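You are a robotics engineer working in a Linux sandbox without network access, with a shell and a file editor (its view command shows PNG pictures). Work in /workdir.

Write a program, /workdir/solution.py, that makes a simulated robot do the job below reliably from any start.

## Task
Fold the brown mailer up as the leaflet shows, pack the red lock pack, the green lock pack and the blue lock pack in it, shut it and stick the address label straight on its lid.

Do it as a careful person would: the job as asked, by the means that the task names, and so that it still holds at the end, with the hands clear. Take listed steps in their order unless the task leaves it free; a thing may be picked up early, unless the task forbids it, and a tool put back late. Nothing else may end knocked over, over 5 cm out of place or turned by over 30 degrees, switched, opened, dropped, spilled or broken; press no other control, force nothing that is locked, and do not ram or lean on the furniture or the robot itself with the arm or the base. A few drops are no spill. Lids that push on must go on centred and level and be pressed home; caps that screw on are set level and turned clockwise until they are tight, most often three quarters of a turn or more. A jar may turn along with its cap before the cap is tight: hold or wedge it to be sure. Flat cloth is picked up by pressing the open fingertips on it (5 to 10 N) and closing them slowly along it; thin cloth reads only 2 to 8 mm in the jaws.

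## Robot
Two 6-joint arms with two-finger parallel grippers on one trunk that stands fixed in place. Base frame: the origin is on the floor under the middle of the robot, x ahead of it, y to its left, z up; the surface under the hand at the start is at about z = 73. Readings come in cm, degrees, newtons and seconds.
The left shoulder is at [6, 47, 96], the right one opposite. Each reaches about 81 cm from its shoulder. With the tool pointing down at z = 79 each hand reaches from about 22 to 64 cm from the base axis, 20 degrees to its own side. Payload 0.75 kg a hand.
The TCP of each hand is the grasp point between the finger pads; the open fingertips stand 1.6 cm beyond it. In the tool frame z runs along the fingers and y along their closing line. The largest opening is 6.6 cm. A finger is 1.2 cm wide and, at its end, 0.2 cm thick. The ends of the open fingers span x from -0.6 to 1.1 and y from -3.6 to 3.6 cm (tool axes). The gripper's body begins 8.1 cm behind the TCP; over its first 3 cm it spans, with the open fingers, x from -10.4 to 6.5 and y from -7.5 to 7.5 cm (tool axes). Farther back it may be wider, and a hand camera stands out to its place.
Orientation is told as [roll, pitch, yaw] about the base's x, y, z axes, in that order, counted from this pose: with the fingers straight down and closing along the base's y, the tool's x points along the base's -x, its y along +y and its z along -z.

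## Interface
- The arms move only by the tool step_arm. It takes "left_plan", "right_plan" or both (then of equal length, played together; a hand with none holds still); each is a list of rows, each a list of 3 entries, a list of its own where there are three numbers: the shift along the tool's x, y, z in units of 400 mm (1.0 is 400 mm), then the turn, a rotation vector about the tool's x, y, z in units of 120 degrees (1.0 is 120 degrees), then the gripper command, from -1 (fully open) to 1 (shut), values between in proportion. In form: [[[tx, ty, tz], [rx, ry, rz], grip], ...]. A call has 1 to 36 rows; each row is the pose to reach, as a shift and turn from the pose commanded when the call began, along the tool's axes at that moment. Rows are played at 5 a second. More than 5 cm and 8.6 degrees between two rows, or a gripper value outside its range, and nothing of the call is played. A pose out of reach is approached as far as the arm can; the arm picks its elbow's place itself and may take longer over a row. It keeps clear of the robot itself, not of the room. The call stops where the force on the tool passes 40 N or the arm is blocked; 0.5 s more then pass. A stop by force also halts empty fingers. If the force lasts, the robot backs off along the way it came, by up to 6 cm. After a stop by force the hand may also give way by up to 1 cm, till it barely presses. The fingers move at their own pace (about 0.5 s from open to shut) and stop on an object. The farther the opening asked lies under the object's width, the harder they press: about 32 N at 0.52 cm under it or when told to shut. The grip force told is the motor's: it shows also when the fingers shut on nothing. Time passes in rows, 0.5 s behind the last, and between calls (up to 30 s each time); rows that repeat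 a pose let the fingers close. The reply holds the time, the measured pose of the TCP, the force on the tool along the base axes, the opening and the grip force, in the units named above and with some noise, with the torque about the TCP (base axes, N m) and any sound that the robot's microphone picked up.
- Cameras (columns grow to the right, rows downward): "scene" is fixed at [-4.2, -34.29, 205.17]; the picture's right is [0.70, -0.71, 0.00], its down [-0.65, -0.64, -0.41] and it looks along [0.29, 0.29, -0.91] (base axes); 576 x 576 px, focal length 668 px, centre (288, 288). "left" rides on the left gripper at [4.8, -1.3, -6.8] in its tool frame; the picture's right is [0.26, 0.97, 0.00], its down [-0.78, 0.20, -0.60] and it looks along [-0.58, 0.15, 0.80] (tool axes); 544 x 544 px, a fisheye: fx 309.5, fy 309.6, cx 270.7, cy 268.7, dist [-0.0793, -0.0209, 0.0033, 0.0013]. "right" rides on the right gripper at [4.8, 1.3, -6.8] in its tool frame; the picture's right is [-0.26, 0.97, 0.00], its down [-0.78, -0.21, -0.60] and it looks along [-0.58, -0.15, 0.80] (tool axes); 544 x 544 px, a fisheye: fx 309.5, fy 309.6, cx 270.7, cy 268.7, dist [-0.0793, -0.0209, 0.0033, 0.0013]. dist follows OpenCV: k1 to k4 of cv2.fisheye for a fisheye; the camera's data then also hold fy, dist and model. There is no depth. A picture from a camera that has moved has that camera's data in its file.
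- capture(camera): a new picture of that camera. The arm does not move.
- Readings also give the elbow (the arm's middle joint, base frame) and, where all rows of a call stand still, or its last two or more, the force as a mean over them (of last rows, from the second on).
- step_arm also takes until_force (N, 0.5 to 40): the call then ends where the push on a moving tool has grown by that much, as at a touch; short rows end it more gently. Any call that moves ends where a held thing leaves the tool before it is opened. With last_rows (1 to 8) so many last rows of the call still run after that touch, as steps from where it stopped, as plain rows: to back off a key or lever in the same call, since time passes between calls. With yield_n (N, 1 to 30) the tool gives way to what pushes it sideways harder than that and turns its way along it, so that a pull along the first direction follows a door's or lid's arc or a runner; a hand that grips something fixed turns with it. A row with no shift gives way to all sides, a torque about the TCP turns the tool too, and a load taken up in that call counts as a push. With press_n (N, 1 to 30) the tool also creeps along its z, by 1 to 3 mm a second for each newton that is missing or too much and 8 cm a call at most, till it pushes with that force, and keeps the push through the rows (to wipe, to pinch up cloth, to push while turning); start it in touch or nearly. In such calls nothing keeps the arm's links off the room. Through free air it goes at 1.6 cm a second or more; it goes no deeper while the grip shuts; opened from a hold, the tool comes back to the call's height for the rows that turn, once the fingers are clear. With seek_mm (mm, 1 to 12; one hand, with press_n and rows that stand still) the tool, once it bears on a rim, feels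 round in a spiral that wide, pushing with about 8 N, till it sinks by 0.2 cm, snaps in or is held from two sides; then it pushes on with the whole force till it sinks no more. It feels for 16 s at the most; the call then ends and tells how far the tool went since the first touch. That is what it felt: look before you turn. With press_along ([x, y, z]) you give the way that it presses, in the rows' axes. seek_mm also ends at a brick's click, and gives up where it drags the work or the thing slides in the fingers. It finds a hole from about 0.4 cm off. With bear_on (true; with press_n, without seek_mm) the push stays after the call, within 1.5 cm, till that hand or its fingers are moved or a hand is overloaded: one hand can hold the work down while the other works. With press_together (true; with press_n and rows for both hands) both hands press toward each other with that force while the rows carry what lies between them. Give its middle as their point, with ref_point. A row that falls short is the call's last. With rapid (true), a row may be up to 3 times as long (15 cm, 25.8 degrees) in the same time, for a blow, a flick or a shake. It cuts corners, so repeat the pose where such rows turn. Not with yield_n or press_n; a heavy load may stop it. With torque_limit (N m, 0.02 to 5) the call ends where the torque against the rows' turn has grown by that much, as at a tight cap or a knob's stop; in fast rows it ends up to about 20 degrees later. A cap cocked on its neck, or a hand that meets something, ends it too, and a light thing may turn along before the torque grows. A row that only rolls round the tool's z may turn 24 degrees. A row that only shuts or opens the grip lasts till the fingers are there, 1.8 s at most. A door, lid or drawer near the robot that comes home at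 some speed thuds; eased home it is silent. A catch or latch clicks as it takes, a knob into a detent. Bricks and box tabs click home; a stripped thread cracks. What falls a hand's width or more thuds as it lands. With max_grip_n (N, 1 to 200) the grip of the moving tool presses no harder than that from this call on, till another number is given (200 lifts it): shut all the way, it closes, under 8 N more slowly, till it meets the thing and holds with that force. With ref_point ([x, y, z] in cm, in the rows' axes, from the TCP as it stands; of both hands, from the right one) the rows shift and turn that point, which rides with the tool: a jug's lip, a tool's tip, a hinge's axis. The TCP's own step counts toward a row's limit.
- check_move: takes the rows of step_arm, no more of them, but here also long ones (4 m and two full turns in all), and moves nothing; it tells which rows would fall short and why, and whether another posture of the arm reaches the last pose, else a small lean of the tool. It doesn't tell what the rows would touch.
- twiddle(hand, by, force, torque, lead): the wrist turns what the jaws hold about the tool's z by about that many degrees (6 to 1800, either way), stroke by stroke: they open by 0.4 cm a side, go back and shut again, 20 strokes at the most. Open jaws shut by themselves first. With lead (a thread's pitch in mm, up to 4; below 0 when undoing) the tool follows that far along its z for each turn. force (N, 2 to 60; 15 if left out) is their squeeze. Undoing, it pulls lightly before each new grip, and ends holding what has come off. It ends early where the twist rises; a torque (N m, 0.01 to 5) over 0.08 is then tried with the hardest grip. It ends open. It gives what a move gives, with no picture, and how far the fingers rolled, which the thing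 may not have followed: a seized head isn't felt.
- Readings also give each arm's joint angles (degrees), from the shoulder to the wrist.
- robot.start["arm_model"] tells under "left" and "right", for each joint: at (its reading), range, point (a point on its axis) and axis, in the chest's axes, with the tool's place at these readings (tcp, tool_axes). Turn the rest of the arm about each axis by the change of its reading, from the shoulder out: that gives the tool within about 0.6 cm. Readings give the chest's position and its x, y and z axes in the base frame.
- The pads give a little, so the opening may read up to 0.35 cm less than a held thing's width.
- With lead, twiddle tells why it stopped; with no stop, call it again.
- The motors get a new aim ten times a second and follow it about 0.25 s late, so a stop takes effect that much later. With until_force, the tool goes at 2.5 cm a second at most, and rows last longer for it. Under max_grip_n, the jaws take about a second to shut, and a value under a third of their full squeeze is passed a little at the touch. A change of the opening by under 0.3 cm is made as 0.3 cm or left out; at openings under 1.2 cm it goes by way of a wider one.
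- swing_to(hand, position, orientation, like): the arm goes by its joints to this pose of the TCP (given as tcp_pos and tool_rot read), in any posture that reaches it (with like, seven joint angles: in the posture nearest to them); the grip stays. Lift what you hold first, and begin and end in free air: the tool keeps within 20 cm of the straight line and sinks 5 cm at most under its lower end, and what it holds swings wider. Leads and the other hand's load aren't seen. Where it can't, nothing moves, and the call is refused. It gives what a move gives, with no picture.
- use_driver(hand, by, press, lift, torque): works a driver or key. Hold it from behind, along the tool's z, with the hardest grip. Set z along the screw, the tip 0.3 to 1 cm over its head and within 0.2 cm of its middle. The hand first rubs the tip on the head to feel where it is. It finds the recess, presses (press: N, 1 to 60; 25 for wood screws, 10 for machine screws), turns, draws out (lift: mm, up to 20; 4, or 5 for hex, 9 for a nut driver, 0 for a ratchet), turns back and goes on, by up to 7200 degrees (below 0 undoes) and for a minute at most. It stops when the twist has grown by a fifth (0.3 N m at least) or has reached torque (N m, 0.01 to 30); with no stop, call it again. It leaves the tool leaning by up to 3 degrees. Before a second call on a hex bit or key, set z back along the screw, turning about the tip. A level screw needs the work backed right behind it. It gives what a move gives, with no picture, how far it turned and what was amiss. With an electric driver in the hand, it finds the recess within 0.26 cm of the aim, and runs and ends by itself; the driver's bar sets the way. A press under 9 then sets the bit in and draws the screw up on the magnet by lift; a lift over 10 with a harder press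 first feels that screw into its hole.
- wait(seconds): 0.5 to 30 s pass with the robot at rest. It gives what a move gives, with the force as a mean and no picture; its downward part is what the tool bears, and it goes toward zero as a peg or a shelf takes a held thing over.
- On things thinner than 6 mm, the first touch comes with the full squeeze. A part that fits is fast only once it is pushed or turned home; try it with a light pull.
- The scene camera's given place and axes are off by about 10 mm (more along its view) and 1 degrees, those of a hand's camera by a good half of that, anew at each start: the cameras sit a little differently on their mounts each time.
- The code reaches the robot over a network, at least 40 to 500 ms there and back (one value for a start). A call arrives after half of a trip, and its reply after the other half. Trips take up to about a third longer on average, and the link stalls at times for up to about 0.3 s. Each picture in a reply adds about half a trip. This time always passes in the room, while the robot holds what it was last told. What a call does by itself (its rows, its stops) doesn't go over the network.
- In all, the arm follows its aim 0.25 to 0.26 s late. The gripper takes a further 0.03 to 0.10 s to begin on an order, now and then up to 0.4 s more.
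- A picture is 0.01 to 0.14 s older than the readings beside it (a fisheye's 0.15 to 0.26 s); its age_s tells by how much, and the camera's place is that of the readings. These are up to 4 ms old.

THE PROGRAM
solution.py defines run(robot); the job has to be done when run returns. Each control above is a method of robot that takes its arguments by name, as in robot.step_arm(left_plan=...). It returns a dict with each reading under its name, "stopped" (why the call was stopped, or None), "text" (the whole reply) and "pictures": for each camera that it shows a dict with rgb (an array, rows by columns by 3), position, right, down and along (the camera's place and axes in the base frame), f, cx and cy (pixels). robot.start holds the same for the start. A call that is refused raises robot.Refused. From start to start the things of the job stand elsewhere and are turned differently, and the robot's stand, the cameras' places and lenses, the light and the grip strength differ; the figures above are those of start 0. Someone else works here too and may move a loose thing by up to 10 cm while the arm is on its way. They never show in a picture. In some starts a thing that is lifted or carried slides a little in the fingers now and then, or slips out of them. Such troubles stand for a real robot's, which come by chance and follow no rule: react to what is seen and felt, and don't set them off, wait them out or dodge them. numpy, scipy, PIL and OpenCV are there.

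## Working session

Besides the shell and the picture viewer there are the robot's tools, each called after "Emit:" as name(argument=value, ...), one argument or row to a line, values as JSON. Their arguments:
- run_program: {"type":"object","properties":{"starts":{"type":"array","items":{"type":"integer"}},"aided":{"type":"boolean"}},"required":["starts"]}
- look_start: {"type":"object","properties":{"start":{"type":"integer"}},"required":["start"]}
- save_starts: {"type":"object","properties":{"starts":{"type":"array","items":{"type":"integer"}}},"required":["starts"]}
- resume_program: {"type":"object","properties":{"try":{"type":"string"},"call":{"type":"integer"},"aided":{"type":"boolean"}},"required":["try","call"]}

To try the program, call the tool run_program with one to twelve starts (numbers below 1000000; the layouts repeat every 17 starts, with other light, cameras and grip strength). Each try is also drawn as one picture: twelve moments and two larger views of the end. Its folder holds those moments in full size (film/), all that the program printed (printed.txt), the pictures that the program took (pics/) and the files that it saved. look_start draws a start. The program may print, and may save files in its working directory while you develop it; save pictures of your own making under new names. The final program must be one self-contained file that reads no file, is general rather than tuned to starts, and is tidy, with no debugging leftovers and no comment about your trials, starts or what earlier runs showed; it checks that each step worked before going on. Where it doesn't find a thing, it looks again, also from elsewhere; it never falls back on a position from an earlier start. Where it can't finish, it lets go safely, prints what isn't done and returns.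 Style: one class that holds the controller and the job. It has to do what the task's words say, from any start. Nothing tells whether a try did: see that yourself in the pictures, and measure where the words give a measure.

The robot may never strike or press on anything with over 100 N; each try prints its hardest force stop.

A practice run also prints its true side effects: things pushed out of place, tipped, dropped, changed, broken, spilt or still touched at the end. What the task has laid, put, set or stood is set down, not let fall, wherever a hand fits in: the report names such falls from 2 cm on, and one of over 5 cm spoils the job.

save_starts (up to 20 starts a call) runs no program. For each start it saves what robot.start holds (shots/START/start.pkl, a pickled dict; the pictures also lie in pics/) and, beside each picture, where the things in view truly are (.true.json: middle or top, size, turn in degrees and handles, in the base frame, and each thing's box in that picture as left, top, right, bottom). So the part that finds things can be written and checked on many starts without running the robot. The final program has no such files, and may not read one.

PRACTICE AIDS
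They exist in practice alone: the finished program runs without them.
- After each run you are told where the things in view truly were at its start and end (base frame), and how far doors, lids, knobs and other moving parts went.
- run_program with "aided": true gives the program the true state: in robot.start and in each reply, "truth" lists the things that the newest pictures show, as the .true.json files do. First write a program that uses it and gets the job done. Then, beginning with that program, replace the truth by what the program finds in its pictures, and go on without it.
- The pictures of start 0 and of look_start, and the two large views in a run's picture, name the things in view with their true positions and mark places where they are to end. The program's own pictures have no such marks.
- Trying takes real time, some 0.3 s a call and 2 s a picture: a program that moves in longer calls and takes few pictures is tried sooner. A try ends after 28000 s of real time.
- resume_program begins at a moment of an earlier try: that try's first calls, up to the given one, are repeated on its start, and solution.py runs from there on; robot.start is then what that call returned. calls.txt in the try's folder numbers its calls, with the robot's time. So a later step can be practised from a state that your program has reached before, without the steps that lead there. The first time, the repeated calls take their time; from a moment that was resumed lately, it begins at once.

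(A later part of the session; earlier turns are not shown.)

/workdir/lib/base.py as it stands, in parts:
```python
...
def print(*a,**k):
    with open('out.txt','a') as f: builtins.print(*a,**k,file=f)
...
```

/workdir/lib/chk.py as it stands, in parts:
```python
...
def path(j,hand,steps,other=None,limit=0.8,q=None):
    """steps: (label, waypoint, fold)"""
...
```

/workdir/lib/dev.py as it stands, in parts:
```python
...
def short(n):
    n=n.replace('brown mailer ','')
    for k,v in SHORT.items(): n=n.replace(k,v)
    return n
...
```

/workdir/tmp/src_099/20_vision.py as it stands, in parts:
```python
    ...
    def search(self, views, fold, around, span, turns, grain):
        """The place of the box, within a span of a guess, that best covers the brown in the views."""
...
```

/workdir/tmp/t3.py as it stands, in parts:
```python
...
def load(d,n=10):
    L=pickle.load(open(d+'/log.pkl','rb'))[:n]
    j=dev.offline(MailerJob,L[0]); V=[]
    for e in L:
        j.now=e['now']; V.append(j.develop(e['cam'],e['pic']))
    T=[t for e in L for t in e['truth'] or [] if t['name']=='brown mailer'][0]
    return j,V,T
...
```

View /workdir/tmp/a.png

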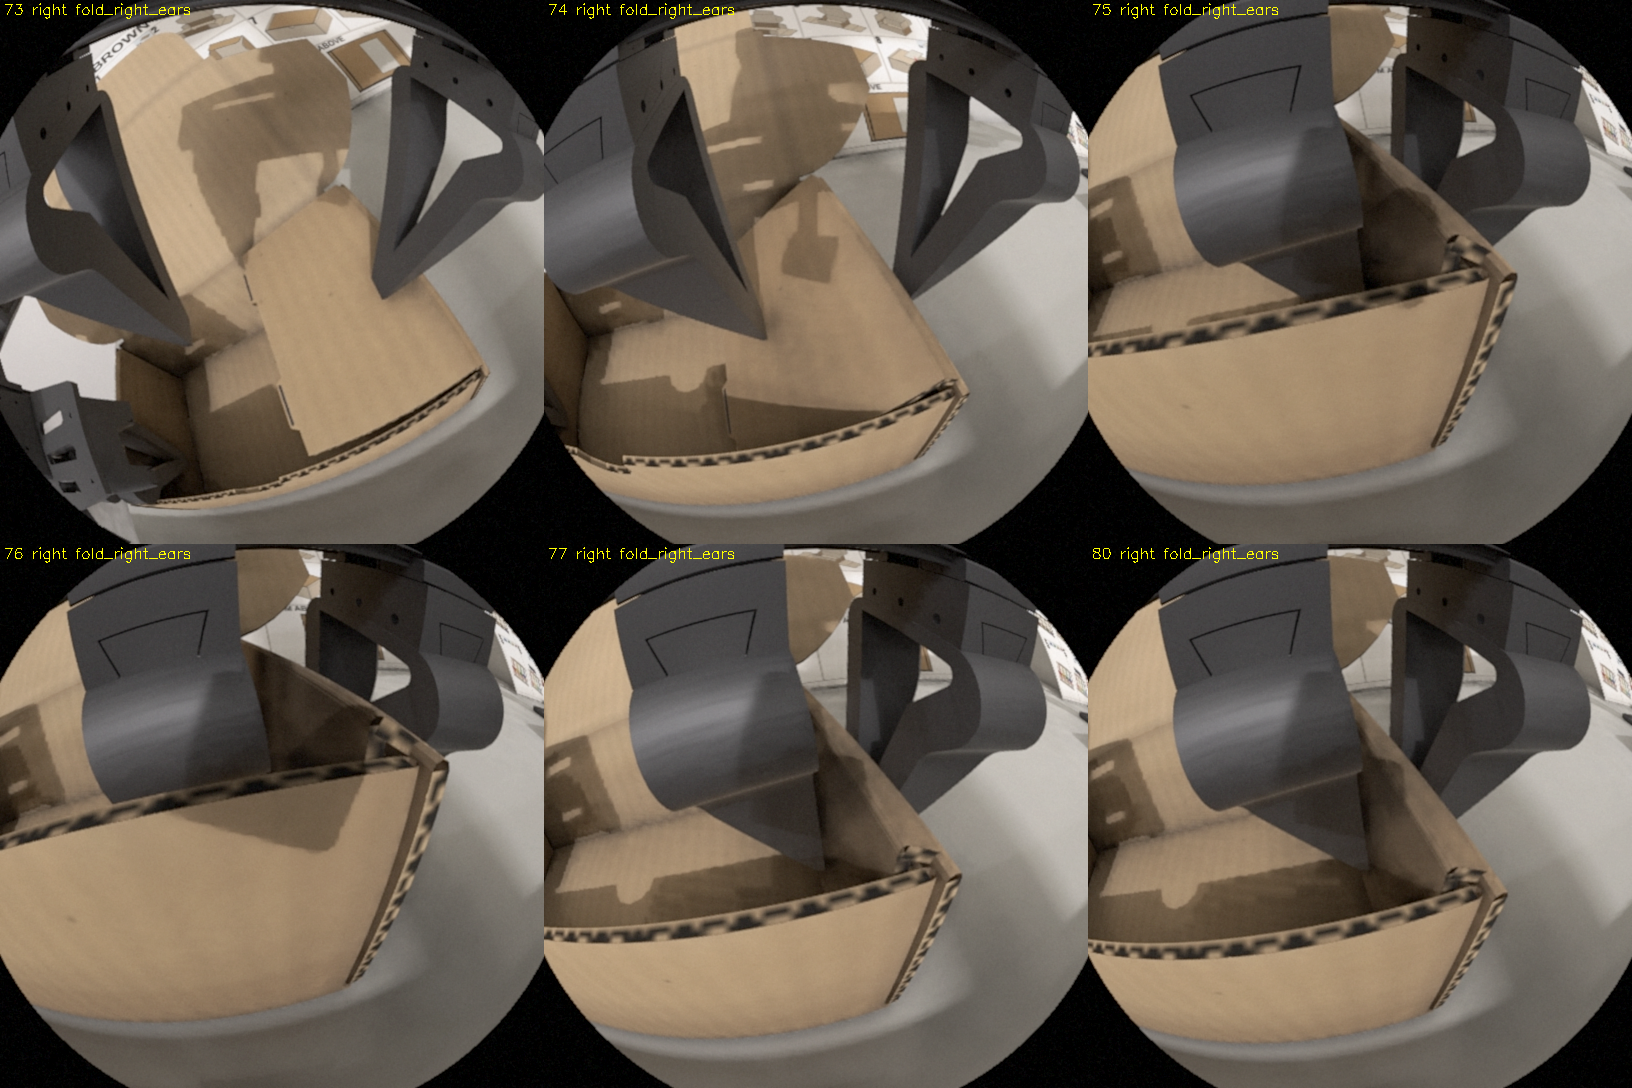

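```bash
cd /workdir; cat > tmp/st1.py <<'E'
import glob,re
for d in sorted(glob.glob('runs/09[4-9]_*')):
    try: L=open(d+'/out.txt').read().split('\n')
    except: continue
    i=0
    while i<len(L):
        m=re.match(r'\s+\[6.9 6.7\] (.) tip \[(.*?)\]',L[i])
        if m:
            s=m[1].upper(); out=[d[5:],s,'z%.2f y%.2f'%(float(m[2].split()[2]),float(m[2].split()[1]))]
            i+=1
            while i<len(L) and 'side ' not in L[i] and not L[i].startswith('=='):
                l=L[i]
                if l.startswith('  pic'):
                    dd=dict(re.findall(r'(%s(?:outer|top|inner)) (\d+)'%s,l)); out.append(f"{dd.get(s+'top')}/{dd.get(s+'inner')}")
                elif re.match(r'\s+\[(7.3|9\. |5.3)',l): 
                    t=re.search(r'tip \[(.*?)\]',l)[1].split(); out.append(f'(y{t[1]} z{t[2]})')
                elif 'click' in l: out.append('CLICK')
                i+=1
            print(*out[:14])
        i+=1
E
python3 tmp/st1.py
```

```text
094_start20 L z6.87 y7.16 56/36 (y5.17 z5.19) 71/42 (y7.11 z1.96) (y9.09 z2.13) 69/111 CLICK
094_start20 R z7.05 y7.21 57/33 (y5.28 z4.9) 87/36 (y6.62 z1.83) (y8.68 z1.9) 70/110 CLICK
094_start30 L z6.76 y7.03 62/34 (y5.27 z4.86) 77/42 (y6.97 z1.45) (y9.15 z1.67) 70/110 CLICK
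094_start30 R z7.09 y6.95 45/56 (y5.21 z4.9) 63/64 (y6.75 z1.68) (y8.72 z1.8) 70/110 CLICK
095_start1 L z6.51 y6.97 None/None (y5.42 z4.53) 8/38 (y7.49 z1.) (y9.27 z1.08) 8/38
095_start14 L z7.09 y7.25 41/52 (y5.38 z5.21) 57/61 (y7.19 z1.6) (y9.07 z1.52) 70/110
095_start19 L z6.97 y7.27 56/36 (y5.32 z5.03) 78/40 (y7.06 z1.6) (y9.18 z1.76) 70/110 CLICK
095_start19 R z7.15 y7.21 50/42 (y5.25 z4.92) 78/45 (y6.66 z1.78) (y8.67 z1.96) 70/110 CLICK
095_start22 L z6.75 y7.32 58/40 (y5.21 z4.94) 61/57 (y7.17 z1.54) (y9.34 z1.66) 71/109 CLICK
095_start22 R z7.23 y7.11 52/36 (y5.18 z5.14) 85/36 (y6.64 z1.94) (y8.67 z2.2) 70/110 CLICK
095_start23 L z6.95 y7.31 58/38 (y5.27 z4.94) 60/60 (y7.18 z1.4) (y9.26 z1.36) 69/111
095_start26 L z6.50 y6.96 None/None (y5.28 z4.64) 17/28 (y7.47 z1.09) (y9.31 z1.07) 17/28
095_start26 L z6.81 y7.00 42/54 (y5.46 z4.88) 48/71 (y7.26 z1.38) (y9.48 z1.19) 57/122
095_start29 L z6.84 y7.14 62/35 (y5.16 z5.08) 68/52 (y6.87 z1.64) (y8.99 z1.74) 70/110 CLICK
095_start29 R z7.05 y7.07 57/36 (y5.21 z4.94) 83/38 (y6.69 z1.83) (y8.79 z2.09) 70/110 CLICK
095_start7 L z7.07 y7.18 52/38 (y5.32 z5.08) 62/54 (y7.19 z1.62) (y9.29 z1.47) 68/112
097_start35 L z6.83 y7.14 44/54 (y5.03 z5.54) 25/86 (y6.77 z4.04) 31/113
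097_start37 L z7.16 y7.10 48/37 (y5.02 z5.5) 55/56 (y7.06 z2.29) (y9.2 z2.18) 56/123 59/120 60/120 60/119 61/119
097_start40 L z7.16 y6.84 51/38 (y4.79 z5.75) 52/57 (y6.36 z4.21) 39/104
097_start41 L z6.90 y7.03 59/37 (y5.11 z5.12) 45/75 (y6.93 z2.1) (y9.15 z1.8) 56/123 60/119 61/119 60/119 61/119
097_start42 L z6.86 y7.04 61/36 (y5.15 z4.89) 78/42 (y6.71 z1.59) (y8.93 z1.64) 70/110 CLICK 80/100
097_start42 R z7.06 y7.21 52/35 (y5.23 z4.98) 82/38 (y6.81 z1.67) (y8.92 z1.79) 71/109 CLICK 84/97
097_start43 L z6.95 y7.19 41/48 (y5.11 z5.21) 50/64 (y6.74 z3.6) 39/108
097_start44 L z6.93 y7.10 63/35 (y4.65 z5.41) 62/53 (y6.7 z1.76) (y8.9 z1.67) 71/109 CLICK 83/98
097_start44 R z7.05 y7.14 46/37 (y5.16 z5.07) 79/38 (y6.76 z1.7) (y8.74 z1.86) 70/111 CLICK 82/99
097_start45 L z6.94 y7.14 51/38 (y4.95 z5.28) 46/68 (y6.65 z3.11) 43/106
097_start47 L z6.60 y6.97 None/None (y5.38 z4.81) 32/16 (y7.66 z1.13) (y9.27 z1.17) 32/16
097_start47 L z6.67 y6.93 None/None (y5.28 z4.79) 33/16 (y7.52 z1.14) (y9.13 z1.2) 33/16
097_start47 L z6.85 y6.85 None/None (y5.27 z4.91) 34/17 (y7.33 z1.37) (y8.98 z1.5) 34/17
097_start47 L z6.88 y6.84 None/None (y5.13 z4.88) 34/17 (y7.37 z1.25) (y9.01 z1.43) 34/17
097_start48 L z6.83 y7.05 54/42 (y5.26 z4.99) 70/50 (y6.96 z1.46) (y9.06 z1.46) 69/111 CLICK 81/99
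097_start48 R z7.15 y7.36 52/35 (y5.13 z5.07) 80/38 (y6.72 z1.91) (y8.84 z2.) 71/109 CLICK 83/98
097_start49 L z7.01 y7.06 55/35 (y5.09 z5.27) 52/64 (y6.82 z2.46) (y9.2 z2.12) 55/123 59/120 61/119 61/119 62/118
098_start35 L z6.61 y7.18 64/35 (y5.44 z4.78) 78/42 (y7.55 z1.12) (y9.5 z1.06) 71/110
098_start43 L z6.66 y7.18 62/31 (y5.37 z4.88) 76/43 (y6.88 z1.52) (y8.98 z1.67) 70/110 CLICK 82/98
098_start43 R z7.19 y7.19 54/35 (y5.22 z5.02) 86/36 (y6.72 z1.94) (y8.79 z2.16) 71/109 CLICK 83/98
098_start47 L z6.54 y6.95 None/None (y5.22 z4.71) 31/17 (y7.48 z1.09) (y9.21 z1.02) 31/17
098_start47 L z6.58 y7.03 None/None (y5.32 z4.77) 32/17 (y7.5 z1.15) (y9.09 z1.28) 32/17
098_start47 L z6.67 y6.99 None/None (y5.32 z4.72) 33/17 (y7.56 z1.21) (y9.26 z1.26) 32/17
098_start47 L z6.65 y6.92 None/None (y5.13 z4.8) 33/17 (y7.47 z1.22) (y9.19 z1.23) 33/17
098_start49 L z6.87 y7.03 48/49 (y5.37 z4.89) 66/56 (y7.24 z1.24) (y9.28 z1.14) 70/110 73/107 77/103 79/101 CLICK 79/101
098_start49 R z7.20 y7.23 63/30 (y5.21 z5.21) 61/65 (y6.62 z1.82) (y8.74 z1.72) 72/109 CLICK 81/99
099_start35 L z6.79 y7.30 48/51 (y5.49 z4.96) 65/56 (y7.44 z1.45) (y9.46 z1.47) 70/110 CLICK 81/99
099_start35 R z7.16 y7.06 38/54 (y5.14 z5.02) 50/72 (y7.01 z1.46) (y8.84 z1.29) 58/122 60/120 60/119 61/119 61/119 60/119
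099_start40 L z6.85 y7.09 62/35 (y5.2 z4.89) 70/52 (y6.9 z1.62) (y9.02 z1.79) 70/110 CLICK 82/99
099_start40 R z6.99 y7.21 47/51 (y5.39 z4.92) 69/55 (y6.83 z1.89) (y8.87 z2.02) 70/110 CLICK 80/100
099_start41 L z6.77 y7.09 64/35 (y5. z5.03) 62/57 (y6.8 z1.67) (y8.91 z1.76) 70/110 CLICK 82/98
099_start41 R z6.98 y7.20 60/34 (y5.26 z4.97) 87/35 (y6.66 z1.77) (y8.72 z1.96) 71/109 CLICK 83/97
099_start44 L z6.88 y7.03 64/35 (y4.73 z5.42) 61/54 (y6.77 z1.78) (y8.94 z1.74) 71/109 CLICK 81/100
099_start44 R z7.03 y7.30 39/51 (y5.37 z4.86) 58/66 (y7.2 z1.19) (y8.98 z1.34) 67/113 64/116 61/118 64/116 61/119 61/119
099_start45 L z6.76 y7.19 53/42 (y5.53 z4.85) 76/44 (y7.17 z1.44) (y9.43 z1.64) 69/111 71/109 CLICK 84/97
099_start45 R z7.16 y7.10 60/34 (y5.17 z5.2) 86/35 (y6.57 z1.96) (y8.69 z2.1) 70/110 CLICK 83/98
099_start47 L z6.93 y7.18 57/36 (y5.22 z5.05) 80/39 (y6.83 z1.62) (y9.23 z1.58) 70/110 CLICK 83/98
099_start47 R z7.13 y7.03 57/36 (y5.18 z4.9) 86/38 (y6.56 z1.87) (y8.72 z1.92) 72/108 CLICK 80/100
099_start49 L z6.84 y7.16 60/34 (y5.23 z5.05) 70/49 (y6.99 z1.58) (y9.08 z1.65) 70/110 CLICK 83/98
099_start49 R z7.09 y7.09 64/33 (y5.21 z5.12) 62/66 (y6.7 z1.78) (y8.72 z1.85) 71/109 CLICK 81/99
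099_start55 L z6.71 y7.12 64/35 (y5.42 z4.8) 83/39 (y6.87 z1.49) (y9.04 z1.65) 71/109 CLICK 83/98
099_start55 R z7.07 y7.03 52/34 (y5.29 z4.8) 84/36 (y6.85 z1.63) (y8.96 z1.84) 72/109 CLICK 81/99
099_start59 L z7.01 y7.13 54/36 (y5.25 z5.08) 80/38 (y6.89 z1.77) (y8.97 z1.99) 71/110 CLICK 84/97
099_start59 R z7.00 y7.02 44/52 (y5.18 z4.99) 65/56 (y6.84 z1.8) (y8.88 z2.02) 71/109 CLICK 84/97
099_start63 L z6.88 y7.10 60/42 (y4.99 z5.38) 62/56 (y6.67 z1.77) (y8.96 z1.95) 68/112 CLICK 83/97
099_start63 R z7.03 y6.93 53/40 (y5.16 z4.97) 80/41 (y6.79 z1.64) (y8.85 z1.72) 72/108 CLICK 81/99
099_start65 L z6.94 y7.13 56/37 (y5.3 z4.97) 80/40 (y6.86 z1.76) (y9. z1.66) 69/111 CLICK 81/99
099_start65 R z7.11 y7.21 54/35 (y5.18 z5.03) 83/36 (y6.71 z1.95) (y8.78 z2.04) 70/110 CLICK 81/100
099_start67 L z7.00 y7.09 57/37 (y5.17 z4.91) 82/38 (y6.85 z1.61) (y9. z1.72) 71/109 CLICK 83/97
099_start67 R z7.10 y7.33 52/33 (y5.18 z4.95) 84/33 (y6.75 z1.56) (y8.91 z1.78) 71/109 CLICK 82/98
```

```bash
cd /workdir; cat > tmp/st2.py <<'E'
import glob,re,pickle,sys
sys.path.insert(0,'lib')
from dev import short
for d in sorted(glob.glob('runs/099_*')):
    L=pickle.load(open(d+'/log.pkl','rb'))
    for side,tags in (('left',('fold_back','open_sides','fold_left_ears')),('right',('fold_back','open_sides','fold_left_ears','fold_left_side','fold_right_ears'))):
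        out=[]
        for i,e in enumerate(L):
            if e['tag'] in tags:
                T={short(t['name']):t.get('now') for t in e['truth'] or []}
                r=tuple(None if T.get(f'{side} {p}') is None else round(T[f'{side} {p}']) for p in ('outer','top','inner'))
                if any(r) and (not out or out[-1][1]!=r): out.append((i,r))
        print(d[5:],side,*['%d:%s'%(i,'/'.join('-' if x is None else str(x) for x in r)) for i,r in out[:12]])
E
python3 tmp/st2.py
```

```text
099_start35 left 46:-/-/14 48:-/-/26 54:0/-2/- 56:0/-1/- 58:-/-/20 61:90/48/51 62:85/65/56 63:90/70/110 64:90/81/99 65:90/80/99
099_start35 right 50:-/-2/13 52:-/0/26 54:0/1/25 58:-/1/25 60:0/1/25 61:0/1/- 65:-/1/25 68:0/1/- 73:90/38/54 74:90/50/72 75:90/58/122 76:90/60/120
099_start40 left 45:-/-1/15 47:-/-/15 51:0/-1/- 55:-/-1/15 58:90/62/35 59:90/70/52 60:90/70/110 61:90/82/99 62:90/81/98
099_start40 right 47:-/-1/13 49:-/0/26 51:0/1/26 55:-/-/26 57:0/1/26 58:0/1/- 62:-/-/26 65:0/1/- 70:90/47/51 71:90/69/55 72:90/70/110 73:90/80/100
099_start41 left 48:-/-/18 54:0/-1/- 58:-/-1/17 61:90/64/35 62:89/62/57 63:90/70/110 64:90/82/98 65:90/82/97
099_start41 right 50:-/0/2 52:-/0/18 54:0/1/18 58:-/1/18 60:0/1/18 61:0/1/- 65:-/-/18 68:0/1/- 73:90/60/34 74:90/87/35 75:90/71/109 76:90/83/97
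099_start44 left 55:-/0/18 57:-/-/18 70:90/64/35 71:89/61/54 72:90/71/109 73:90/81/100 74:90/80/99
099_start44 right 57:0/0/1 59:-/-1/14 61:-/0/26 63:0/1/26 67:-/1/26 69:0/1/25 70:0/1/- 74:-/-/25 77:0/1/- 82:90/39/51 83:90/58/66 84:90/67/113
099_start45 left 44:-/0/7 46:-/0/20 48:-/-/20 53:0/0/20 54:-/0/20 57:90/53/42 58:89/76/44 59:90/69/111 60:90/71/109 61:90/84/97 62:90/83/96
099_start45 right 48:-/0/18 50:0/1/17 54:-/1/17 56:0/1/17 57:0/1/- 62:-/1/17 65:0/1/- 66:0/1/17 70:0/1/- 75:90/60/34 76:90/86/35 77:90/70/110
099_start47 left 49:-/-/16 59:0/0/16 62:90/57/36 63:88/80/39 64:90/70/110 65:90/83/98 66:90/82/97
099_start47 right 51:-/0/1 53:-/0/18 55:0/1/18 59:-/1/18 61:0/1/18 62:0/1/- 66:-/-/18 67:-/1/18 69:0/1/- 74:90/57/36 75:87/86/38 76:90/72/108
099_start49 left 48:-/-1/16 50:-/-/16 52:0/-1/- 56:-/-1/16 59:90/60/34 60:86/70/49 61:90/70/110 62:90/83/98 63:90/82/97
099_start49 right 50:-/0/15 52:0/1/15 56:-/1/15 58:0/1/15 59:0/1/- 63:-/-/15 66:0/1/- 71:90/64/33 72:83/62/66 73:90/71/109 74:90/81/99 75:-/-/99
099_start55 left 50:-/-2/13 52:-/-/14 54:0/-1/- 58:-/-1/14 61:90/64/35 62:90/83/39 63:90/71/109 64:90/83/98 65:90/82/97
099_start55 right 52:0/0/17 54:0/1/17 58:-/1/17 60:0/1/17 61:0/1/- 65:-/-/17 68:0/1/- 73:90/52/34 74:90/84/36 75:90/72/109 76:90/81/99 77:-/-/98
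099_start59 left 45:-/0/17 47:-/-/17 55:-/0/17 58:90/54/36 59:89/80/38 60:90/71/110 61:90/84/97 62:90/83/96
099_start59 right 47:-/-1/13 49:-/0/25 51:0/1/25 55:-/1/25 57:0/1/25 58:0/1/- 62:-/-/25 65:0/1/- 70:90/44/52 71:90/65/56 72:90/71/109 73:90/84/97
099_start63 left 46:-/-2/14 48:-/0/22 50:-/-/22 58:-/0/22 61:90/60/42 62:90/62/56 63:90/68/112 64:90/83/97 65:90/83/96
099_start63 right 50:-/0/4 52:-/0/19 54:0/1/19 58:-/1/19 60:0/1/19 61:0/1/- 63:1/1/- 64:0/1/- 65:-/-/19 68:0/1/- 73:90/53/40 74:90/80/41
099_start65 left 49:-/-1/14 53:0/-1/- 57:-/-1/14 60:90/56/37 61:90/80/40 62:90/69/111 63:90/81/99 64:90/81/98
099_start65 right 51:-/0/18 53:0/1/18 57:-/1/18 59:0/1/18 60:0/1/- 64:-/-/18 67:0/1/- 72:90/54/35 73:90/83/36 74:90/70/110 75:90/81/100 76:-/-/99
099_start67 left 46:-/0/18 48:-/-/18 56:-/0/18 59:90/57/37 60:90/82/38 61:90/71/109 62:90/83/97 63:90/83/96
099_start67 right 50:-/-1/16 52:0/1/16 56:-/1/16 58:0/1/16 59:0/1/- 63:-/-/16 66:0/1/- 71:90/52/33 72:90/84/33 73:90/71/109 74:90/82/98 75:-/-/98
```

```bash
cd /workdir; awk '/== pack/,0' runs/099_start59/out.txt | cut -c1-200 | head -60
```

```text
== pack @351 t=740.2 14:54
  pic88 pinched: Lwing 7, lid -34, Lback ear 90, Ltop 83, back 89, Linner 97, Louter 90, Lfront ear 90 | box 32.1 1.1 73.1 -1.0 tilt 0
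  pic89 upright: Lwing 8, lid -2, Ltop 83, Lback ear 90, Linner 97, Louter 90, back 91, Lfront ear 90 | box 31.9 1.2 73.1 -1.0 tilt 0
   l tip [ 5.71  6.49 12.85] miss [-0.19 -0.02 -0.08] F [ 7. -6.  2.] w 0.2
  pic90 : tuck 112, Lwing 8, lid 3, Ltop 83, Lback ear 90, Linner 97, Louter 90, back 91, Lfront ear 90 | box 32.1 1.5 73.1 -3.0 tilt 0
   r tip [ 1.47 -1.4  16.28] miss [-0.14  0.38  0.47] F [-1.  1.  6.] w 0.0
  pic91 : Lwing 9, Rwing 17, Ltop 83, tuck 59, Lback ear 90, Linner 97, Louter 90, Rtop 83, Rback ear 90 | box 31.9 1.6 73.1 -3.0 tilt 0
  pic92 : Rwing 110, Lwing 9, Ltop 83, Rtop 83, tuck 59, Lback ear 90, Rback ear 90, Linner 97, Louter 90 | box 31.9 1.7 73.1 -3.0 tilt 0
  pic93 : Rwing 172, Lwing 8, lid -1, tuck 59, Ltop 83, Rtop 83, Lback ear 90, Rback ear 90, Linner 97, back 91 | box 32.1 1.7 73.1 -1.0 tilt 0
   r tip [ 5.73  4.03 12.81] miss [-0.16  0.18 -0.14] F [-6. -3.  2.] w 0.7
  pic94 : Rwing 172, Lwing 40, lid -1, tuck 59, Rtop 83, Ltop 83, back 91, Rinner 96, Lback ear 90, Router 90 | box 32.1 1.7 73.1 -1.0 tilt 0
  pic95 : Rwing 172, Lwing 120, lid -1, tuck 59, Ltop 83, Rtop 83, Lback ear 90, Linner 97, Louter 90, back 91 | box 32.1 1.7 73.2 -1.0 tilt 0
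  pic96 : Rwing 172, Lwing 172, lid -1, tuck 59, Rtop 83, Ltop 83, Rback ear 90, Lback ear 90, back 91, Rinner 96 | box 32.2 1.7 73.2 -2.0 tilt 0
   l tip [ 5.87  4.22 12.87] miss [-0.04  0.02 -0.07] F [-5.  3.  2.] w 0.82
   edges 493 599
  look98 [32.7  1.5] -0.5 err [ 0.5 -0.2  0.5] lid -9/None tuck 58/59 Lwing 81/78 Rwing 100/104
== crease_lid @387 t=807.5 14:56
  pic99 : front 90, tuck 59, Rtop 83, lid 4, Rwing 103, Ltop 83, Rinner 96, Lwing 81, Router 90, Linner 96 | box 32.1 1.6 73.1 -1.0 tilt 0
   r tip [-6.43  0.12 10.02] miss [ 0.12 -0.11 -0.19] F [1. 1. 3.] w 0.0
   edges 478 593
  look101 [32.5  1.4] -0.7 err [ 0.4 -0.2  0.3] lid 4/4 tuck 59/59
  pic102 : front 90, tuck 59, lid 4, Rwing 103, Rtop 83, Ltop 84, Rinner 96, Lwing 81, Router 90, Linner 96 | box 31.7 1.7 73.1 -1.0 tilt 0
   r tip [-6.31  0.11 10.02] miss [ 0.21 -0.1  -0.15] F [-0.  1.  4.] w 0.0
   edges 483 591
  look104 [32.1  1.5] -1.1 err [ 0.4 -0.2 -0.1] lid 4/4 tuck 59/59
  pic105 : front 90, tuck 59, Rtop 83, lid 4, Rwing 103, Ltop 84, Rinner 96, Lwing 81, Router 90, Linner 95 | box 31.7 1.7 73.1 -1.0 tilt 0
   r tip [-6.42  0.04  9.96] miss [ 0.1  -0.04 -0.23] F [1. 1. 4.] w 0.0
   edges 482 595
  look107 [32.1  1.4] -1.2 err [ 0.4 -0.3 -0.2] lid 5/4 tuck 59/59
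  pic108 : front 90, tuck 59, lid 4, Rwing 103, Rtop 83, Ltop 84, Lwing 81, Rinner 96, Router 90, Linner 95 | box 31.6 1.7 73.1 -1.0 tilt 0
   r tip [-6.28  0.07 10.09] miss [ 0.25 -0.07 -0.1 ] F [0. 2. 4.] w 0.0
   edges 468 597
  look110 [32.   1.4] -1.1 err [ 0.4 -0.3 -0.1] lid 5/4 tuck 59/59
  pic111 : front 90, tuck 59, Rtop 83, lid 4, Rwing 103, Ltop 85, Rinner 96, Lwing 82, Router 90, Linner 95 | box 31.5 1.7 73.1 -1.0 tilt 0
   r tip [-6.27  0.12 10.04] miss [ 0.26 -0.13 -0.15] F [-0. -1.  3.] w 0.0
   edges 471 595
  look113 [31.9  1.4] -1.0 err [ 0.4 -0.3 -0. ] lid 5/4 tuck 59/59
  pic114 : front 90, tuck 59, lid 4, Rtop 83, Rwing 103, Ltop 85, Rinner 96, Lwing 82, Router 90, Linner 95 | box 31.3 1.8 73.1 -1.0 tilt 0
   r tip [-6.34 -0.01  9.95] miss [ 0.19  0.02 -0.23] F [1. 1. 3.] w 0.0
   edges 467 591
  look116 [31.7  1.5] -0.4 err [ 0.4 -0.3  0.6] lid 5/4 tuck 59/59
  pic117 : front 90, tuck 59, lid 4, Rtop 83, Rwing 103, Ltop 85, Lwing 82, Rinner 96, Router 90, Linner 94 | box 31.3 1.8 73.1 -1.0 tilt 0
   r tip [-6.37 -0.04  9.98] miss [ 0.15  0.05 -0.2 ] F [0. 1. 4.] w 0.0
   edges 480 592
  look119 [31.6  1.5] -0.4 err [ 0.3 -0.3  0.6] lid 5/4 tuck 59/59
  pic120 : front 90, tuck 59, Rtop 83, Rwing 103, lid 4, Ltop 85, Rinner 96, Lwing 82, Router 90, Linner 94 | box 31.2 1.8 73.1 -1.0 tilt 0
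   r tip [-6.38  0.1   9.99] miss [ 0.14 -0.09 -0.19] F [1. 1. 4.] w 0.0
   edges 478 590
  look122 [31.6  1.6] -0.4 err [ 0.4 -0.2  0.6] lid 5/4 tuck 60/59
FailedError the lid does not stay shut
  pic125 : Lwing 82, Rwing 103, Ltop 85, tuck 59, Rtop 83, Louter 90, lid 4, Linner 94, Router 90, Rinner 96 | box 31.2 1.8 73.1 -1.0 tilt 0
  pic128 : Lwing 82, Rwing 103, Ltop 85, tuck 59, Rtop 83, Louter 90, Linner 94, lid 4, Router 90, Rinner 96 | box 31.2 1.8 73.1 -1.0 tilt 0
end @451 t=938.0
```

```bash
cd /workdir; awk '/== fold_right_side/,0' runs/099_start67/out.txt | cut -c1-250 | head -60; ls runs/099_start67 runs/099_start67/film; grep -n '' runs/099_start67/calls.txt | sed -n '303,340p' | cut -c1-220
```

```text
== fold_right_side @303 t=798.1 14:55
   edges 283 311
  look79 [32.4  0.9] 0.3 err [-0.2 -0.4 -0.7]
   ?312 {'l reach': 0.0}
  in (array([ 0.93, -2.62,  0.3 ]), np.float64(-0.1410533856810199))
   edges 282 309
  look82 [32.4  0.8] 0.3 err [-0.2 -0.5 -0.7]
   !327 [861.5] stopped in row 18 (left hand): the held thing left the tool; the commanded pose is now the measured one
  in None
FailedError the green pack was not found
  pic91 : lid -34, Lwing 12, Rtop 82, Ltop 83, Router 90, Rinner 98, back 89, Lback ear 90 | box 32.6 1.5 73.1 1.0 tilt 0
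  pic94 : Lwing 12, Ltop 83, Rtop 82, Louter 90, Lback ear 90, Router 90, Linner 96, Rinner 98, Lfront ear 90, Rback ear 90 | box 32.6 1.5 73.1 1.0 tilt 0
end @354 t=908.7
runs/099_start67:
calls.txt
film
film.png
log.pkl
marks.pkl
out.txt
pics
printed.txt
solution.py
trace.pkl

runs/099_start67/film:
00_0s.png
01_35s.png
02_73s.png
03_99s.png
04_153s.png
05_219s.png
06_314s.png
07_461s.png
08_653s.png
09_768s.png
10_900s.png
11_911s.png
303:303 798.1 s wait
304:304 803.1 s step_arm
305:305 810.0 s step_arm
306:306 810.5 s capture
307:307 812.3 s step_arm
308:308 813.6 s step_arm
309:309 815.4 s step_arm
310:310 816.8 s step_arm
311:311 817.3 s capture
312:312 823.0 s step_arm
313:313 824.7 s step_arm
314:314 826.5 s step_arm
315:315 828.2 s step_arm
316:316 829.9 s step_arm
317:317 830.4 s capture
318:318 833.4 s step_arm
319:319 841.6 s step_arm
320:320 848.4 s step_arm
321:321 848.9 s capture
322:322 850.6 s step_arm
323:323 852.2 s step_arm
324:324 854.2 s step_arm
325:325 855.4 s step_arm
326:326 856.0 s capture
327:327 861.5 s step_arm
328:328 862.8 s step_arm
329:329 864.4 s step_arm
330:330 865.8 s step_arm
331:331 867.5 s step_arm
332:332 869.4 s step_arm
333:333 871.2 s step_arm
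334:334 872.5 s step_arm
335:335 873.0 s capture
336:336 875.8 s step_arm
337:337 883.2 s step_arm
338:338 883.7 s capture
339:339 886.1 s step_arm
340:340 886.7 s capture
```

```bash
cd /workdir; for s in 40 41 45 47 49 55 63 65; do echo "#### $s"; awk '/== pack/,/== shut/' runs/099_start$s/out.txt | grep -B3 -A9 '== crease_lid' | python3 -c "
import sys,re
for l in sys.stdin:
    if l.startswith('  pic'):
        d=dict(re.findall(r'(lid|tuck) (-?\d+)',l)); print('      ',d,l[l.find('|'):].strip())
    elif 'look' in l or '?' in l or '!' in l: print(l.rstrip()[:130])
"; done; cat lib/dry.py; grep -n "def hand_blocks" -A22 src/20_vision.py
```

```text
#### 40
  look98 [32.3  1.9] 0.2 err [ 0.1 -0.2 -0.8] lid -9/-9 tuck 63/63 Lwing 86/90 Rwing 104/104
       {'tuck': '74', 'lid': '61'} | box 32.4 2.3 73.1 1.0 tilt 0
  look101 [32.5  1.9] 0.4 err [ 0.1 -0.3 -0.6] lid 31/31 tuck 62/63
       {'lid': '85', 'tuck': '56'} | box 32.3 2.3 73.1 1.0 tilt 0
  look104 [32.1  1.8] 0.7 err [ 0.  -0.3 -0.3] lid 49/49 tuck 56/54
#### 41
  look102 [32.4  1.2] 0.3 err [ 0.6 -0.1  1.3] lid -10/None tuck 62/62 Lwing 87/94 Rwing 106/104
       {'tuck': '74', 'lid': '60'} | box 32.3 1.3 73.1 -1.0 tilt 0
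  look105 [33.   1.2] 0.3 err [0.6 0.  0.3] lid 29/29 tuck 62/63
       {'lid': '86', 'tuck': '55'} | box 32.2 1.3 73.1 0.0 tilt 0
  look108 [32.7  1.2] 0.5 err [ 0.6 -0.   0.5] lid 51/50 tuck 56/54
#### 45
  look103 [32.6  1.8] 0.4 err [ 0.5 -0.1  0.4] lid -10/-11 tuck 62/62 Lwing 89/92 Rwing 106/104
       {'tuck': '77', 'lid': '59'} | box 32.5 2.1 73.1 0.0 tilt 0
  look106 [32.9  1.9] 0.2 err [ 0.4 -0.2  0.2] lid 27/27 tuck 65/62
       {'lid': '86', 'tuck': '55'} | box 32.4 2.3 73.1 0.0 tilt 0
  look109 [32.7  2.1] 0.0 err [ 0.3 -0.2  0. ] lid 52/50 tuck 54/54
#### 47
  look103 [32.8  1.5] -0.9 err [-0.2 -0.5  0.1] lid -10/None tuck 61/61 Lwing 83/86 Rwing 101/104
       {'tuck': '74', 'lid': '60'} | box 33.3 2.0 73.1 -1.0 tilt 0
  look106 [33.2  1.4] -0.8 err [-0.3 -0.5  0.2] lid 28/28 tuck 63/62
       {'lid': '86', 'tuck': '56'} | box 33.3 2.0 73.1 -1.0 tilt 0
  look109 [32.9  1.4] -1.0 err [-0.3 -0.5  0. ] lid 50/49 tuck 56/55
#### 49
  look99 [32.1 -0.6] 0.3 err [ 0.2 -0.3  0.3] lid -10/-11 tuck 57/55 Lwing 87/86 Rwing 102/104
       {'tuck': '74', 'lid': '61'} | box 32.1 -0.3 73.1 0.0 tilt 0
  look102 [32.2 -0.7] 0.2 err [ 0.1 -0.4  0.2] lid 30/30 tuck 61/64
       {'lid': '85', 'tuck': '56'} | box 32.0 -0.3 73.1 0.0 tilt 0
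  look105 [32.  -0.7] 0.3 err [ 0.1 -0.3  0.3] lid 50/49 tuck 40/55
#### 55
  look101 [30.9  1.2] 2.2 err [0.3 0.2 0.2] lid -10/None tuck 60/60 Lwing 90/95 Rwing 102/104
       {'tuck': '70', 'lid': '61'} | box 30.7 1.1 73.1 2.0 tilt 0
  look104 [31.   1.3] 2.1 err [0.3 0.2 0.1] lid 28/28 tuck 59/61
       {'lid': '84', 'tuck': '60'} | box 30.7 1.1 73.1 2.0 tilt 0
  look107 [30.9  1.2] 2.3 err [0.3 0.1 0.3] lid 49/49 tuck 61/60
   ?417 {'r platform': 0.2}
#### 63
  look101 [31.6  1.3] -1.7 err [0.2 0.  0.3] lid -10/None tuck 62/60 Lwing 93/93 Rwing 103/104
       {'tuck': '69', 'lid': '64'} | box 31.4 1.4 73.1 -2.0 tilt 0
  look104 [31.7  1.4] -1.8 err [ 0.2 -0.  -0.8] lid 33/33 tuck 55/60
       {'lid': '85', 'tuck': '58'} | box 31.2 1.5 73.1 -2.0 tilt 0
  look107 [31.4  1.4] -1.7 err [ 0.2 -0.  -0.7] lid 50/49 tuck 58/56
#### 65
  look100 [32.4  2. ] 0.7 err [0.1 0.3 0.7] lid -10/-11 tuck 61/62 Lwing 89/91 Rwing 105/104
       {'tuck': '74', 'lid': '60'} | box 32.3 1.8 73.1 0.0 tilt 0
  look103 [32.4  1.9] 0.8 err [-0.   0.2 -0.2] lid 31/31 tuck 60/62
       {'lid': '85', 'tuck': '59'} | box 32.2 1.7 73.1 0.0 tilt 0
  look106 [32.2  1.9] 0.8 err [-0.   0.2  0.8] lid 50/49 tuck 60/58
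"""Dry run: a perfect follower that reports how near the hands come to the mailer in free moves."""
import sys; sys.path.insert(0,'/workdir/lib')
from chk import *
import builtins, copy, pickle
job.say=lambda *a: None; job.lab=lambda j: None
class Dry(MailerJob):
    def lead(s,hand,pose,force):
        c=super().lead(hand,pose,force); s.wanted.append((hand,s.aimed(hand),apart(s.aimed(hand),pose))); return c
    def move(s,left=None,right=None,touching=False,**kw):
        s.free=not touching; s.wanted=[]; f=sys._getframe(1)
        while f.f_code.co_name in('go','move','park','rise','unhold'): f=f.f_back
        s.caller=f'{f.f_code.co_name}:{f.f_lineno}'
        return super().move(left,right,touching=touching,**kw)
    def play(s,rows,resume=3,**kw):
        n=len(rows[0]); worst={}; last={}
        for i,(h,p,(d,a)) in enumerate(s.wanted):
            w=rows[min(i//n,len(rows)-1)][h][1]; B=np.concatenate(s.hand_blocks(w)); P=carry(p,B)
            o=OTHER[h]; op=last.get(o) or (s.tool(o),s.width[o]); last[h]=(p,w)
            items=[('reach',0.15-d-a/5+s.limit),('table',P[B[:,2]<0,2].min()-73),('platform',np.maximum(P[:,0]-18,P[:,2]-83.7).min()-0.5),('hands',hand_gap(p,w,*op)-1)]
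            if s.piles:
                HP=s.hand_points(p,w)
                for c,pk in s.packs.items():
                    q=np.abs(carry(inverse(pk),HP)-[0,0,1])-PACK/2; items.append(('pack '+c,float((np.linalg.norm(np.maximum(q,0),axis=1)+np.minimum(q.max(1),0)).min())-1))
                items.append(('leaflet',float(np.maximum(60.5+0.3*(HP[:,2]-73)-HP[:,0],HP[:,1]-20).min())))
            if s.free or s.all: items+=list(clear(s,p,w,s.fold,limit=s.limit).items())
            for k,v in items:
                if v<s.limit and not(k.startswith('f+:') or k.startswith('f-:')) or (v<0 and k[:2] in('f+','f-')): worst[h[0]+' '+k]=round(float(min(v,worst.get(h[0]+' '+k,9))),1)
        if worst: print('  ',s.caller,'free' if s.free else 'touch',worst)
        s.wanted=[]
        for h in rows[0]:
            s.width[h]=rows[-1][h][1]; P=s.forward(h,s.aim[h]); q=np.array(s.now[h+'_joint angles'],float); q[JOINTS]=s.aim[h]
            s.now.update({h+'_tcp_pos':P[:3,3],h+'_tool_rot':Rotation.from_matrix(P[:3,:3]@DOWN).as_euler('xyz',degrees=True),h+'_joint angles':q,h+'_width':max(s.width[h],s.thick)})
        s.now['text']=''; return True
    def peek(s,*a,**k): pass
    def where(s,*a,**k): pass
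    def picture(s,h): return None
    def look(s,*a,**k): return None
    def see_pack(s,view,colour,level=0): return s.packs[colour],1
def start(run,mark,limit=1.0):
    d=view.rundir(run); M={m[2]['stage']:m for m in pickle.load(open(d+'/marks.pkl','rb'))}
    j=Dry.__new__(Dry); j.prepare_blank(); j.swing=np.eye(4); j.piles=False; j.clicks=0; j.__dict__.update(copy.deepcopy(M[mark][2])); j.now=dict(view.log(run)[0]['now'])
    j.limit=limit; j.all=False; j.thick=0; j.wanted=[]; j.free=False; j.caller=''
    j.play([{h:(None,j.width[h]) for h in SIDE}]); return j
64:    def hand_blocks(width, body=True):
65-        """The corners of the convex blocks that make up a hand, in its tool frame."""
66-        def block(*levels):
67-            return np.array([[x, y, z] for xs, ys, z in levels for x in xs for y in ys])
68-
69-        blocks = []
70-        for s in (1, -1):
71-            tip = ((-0.3, 0.8), s * (width / 2 + np.array([0, 0.2])), 1.6)
72-            root = ((-2.7, 2.7), s * (width / 2 + np.array([0.4, 2.8])), -5.3)
73-            slide = ((-2.7, 2.7), s * (width / 2 + np.array([-1.0, 3.6])), -7.8)
74-            blocks += [block(tip, root), block(root, slide)]
75-        if body:
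76-            blocks += [block(((-2.5, 2), (-7.6, 7.6), -7.8), ((-2.5, 2), (-7.6, 7.6), -10.6)),
77-                       block(((2, 6.6), (-3, 3), -6.8), ((2, 6.6), (-3, 3), -10.5)),
78-                       block(((-11.8, -2), (-2.4, 2.4), -9.2), ((-11.8, -2), (-2.4, 2.4), -14.3)),
79-                       block(((-3.5, 3.5), (-3.5, 3.5), -10.6), ((-3.5, 3.5), (-3.5, 3.5), -24))]
80-        return blocks
81-
82-    def hidden_by_hands(self, view):
83-        """A mask of what the hands or the robot's platform may cover, and of the picture's dark rim."""
84-        hand, mask = view['hand'], np.zeros(view['rgb'].shape[:2], np.uint8)
85-        own = view['pose'] @ inverse(self.mount[hand] @ self.mount_error[hand])
86-        blocks = [carry(own, block) for block in self.hand_blocks(self.now[hand + '_width'], body=False)]
```

```bash
cd /workdir; python3 lib/view.py 99_67 "range(80,89)" 3 500
```

```text
(no output)
```

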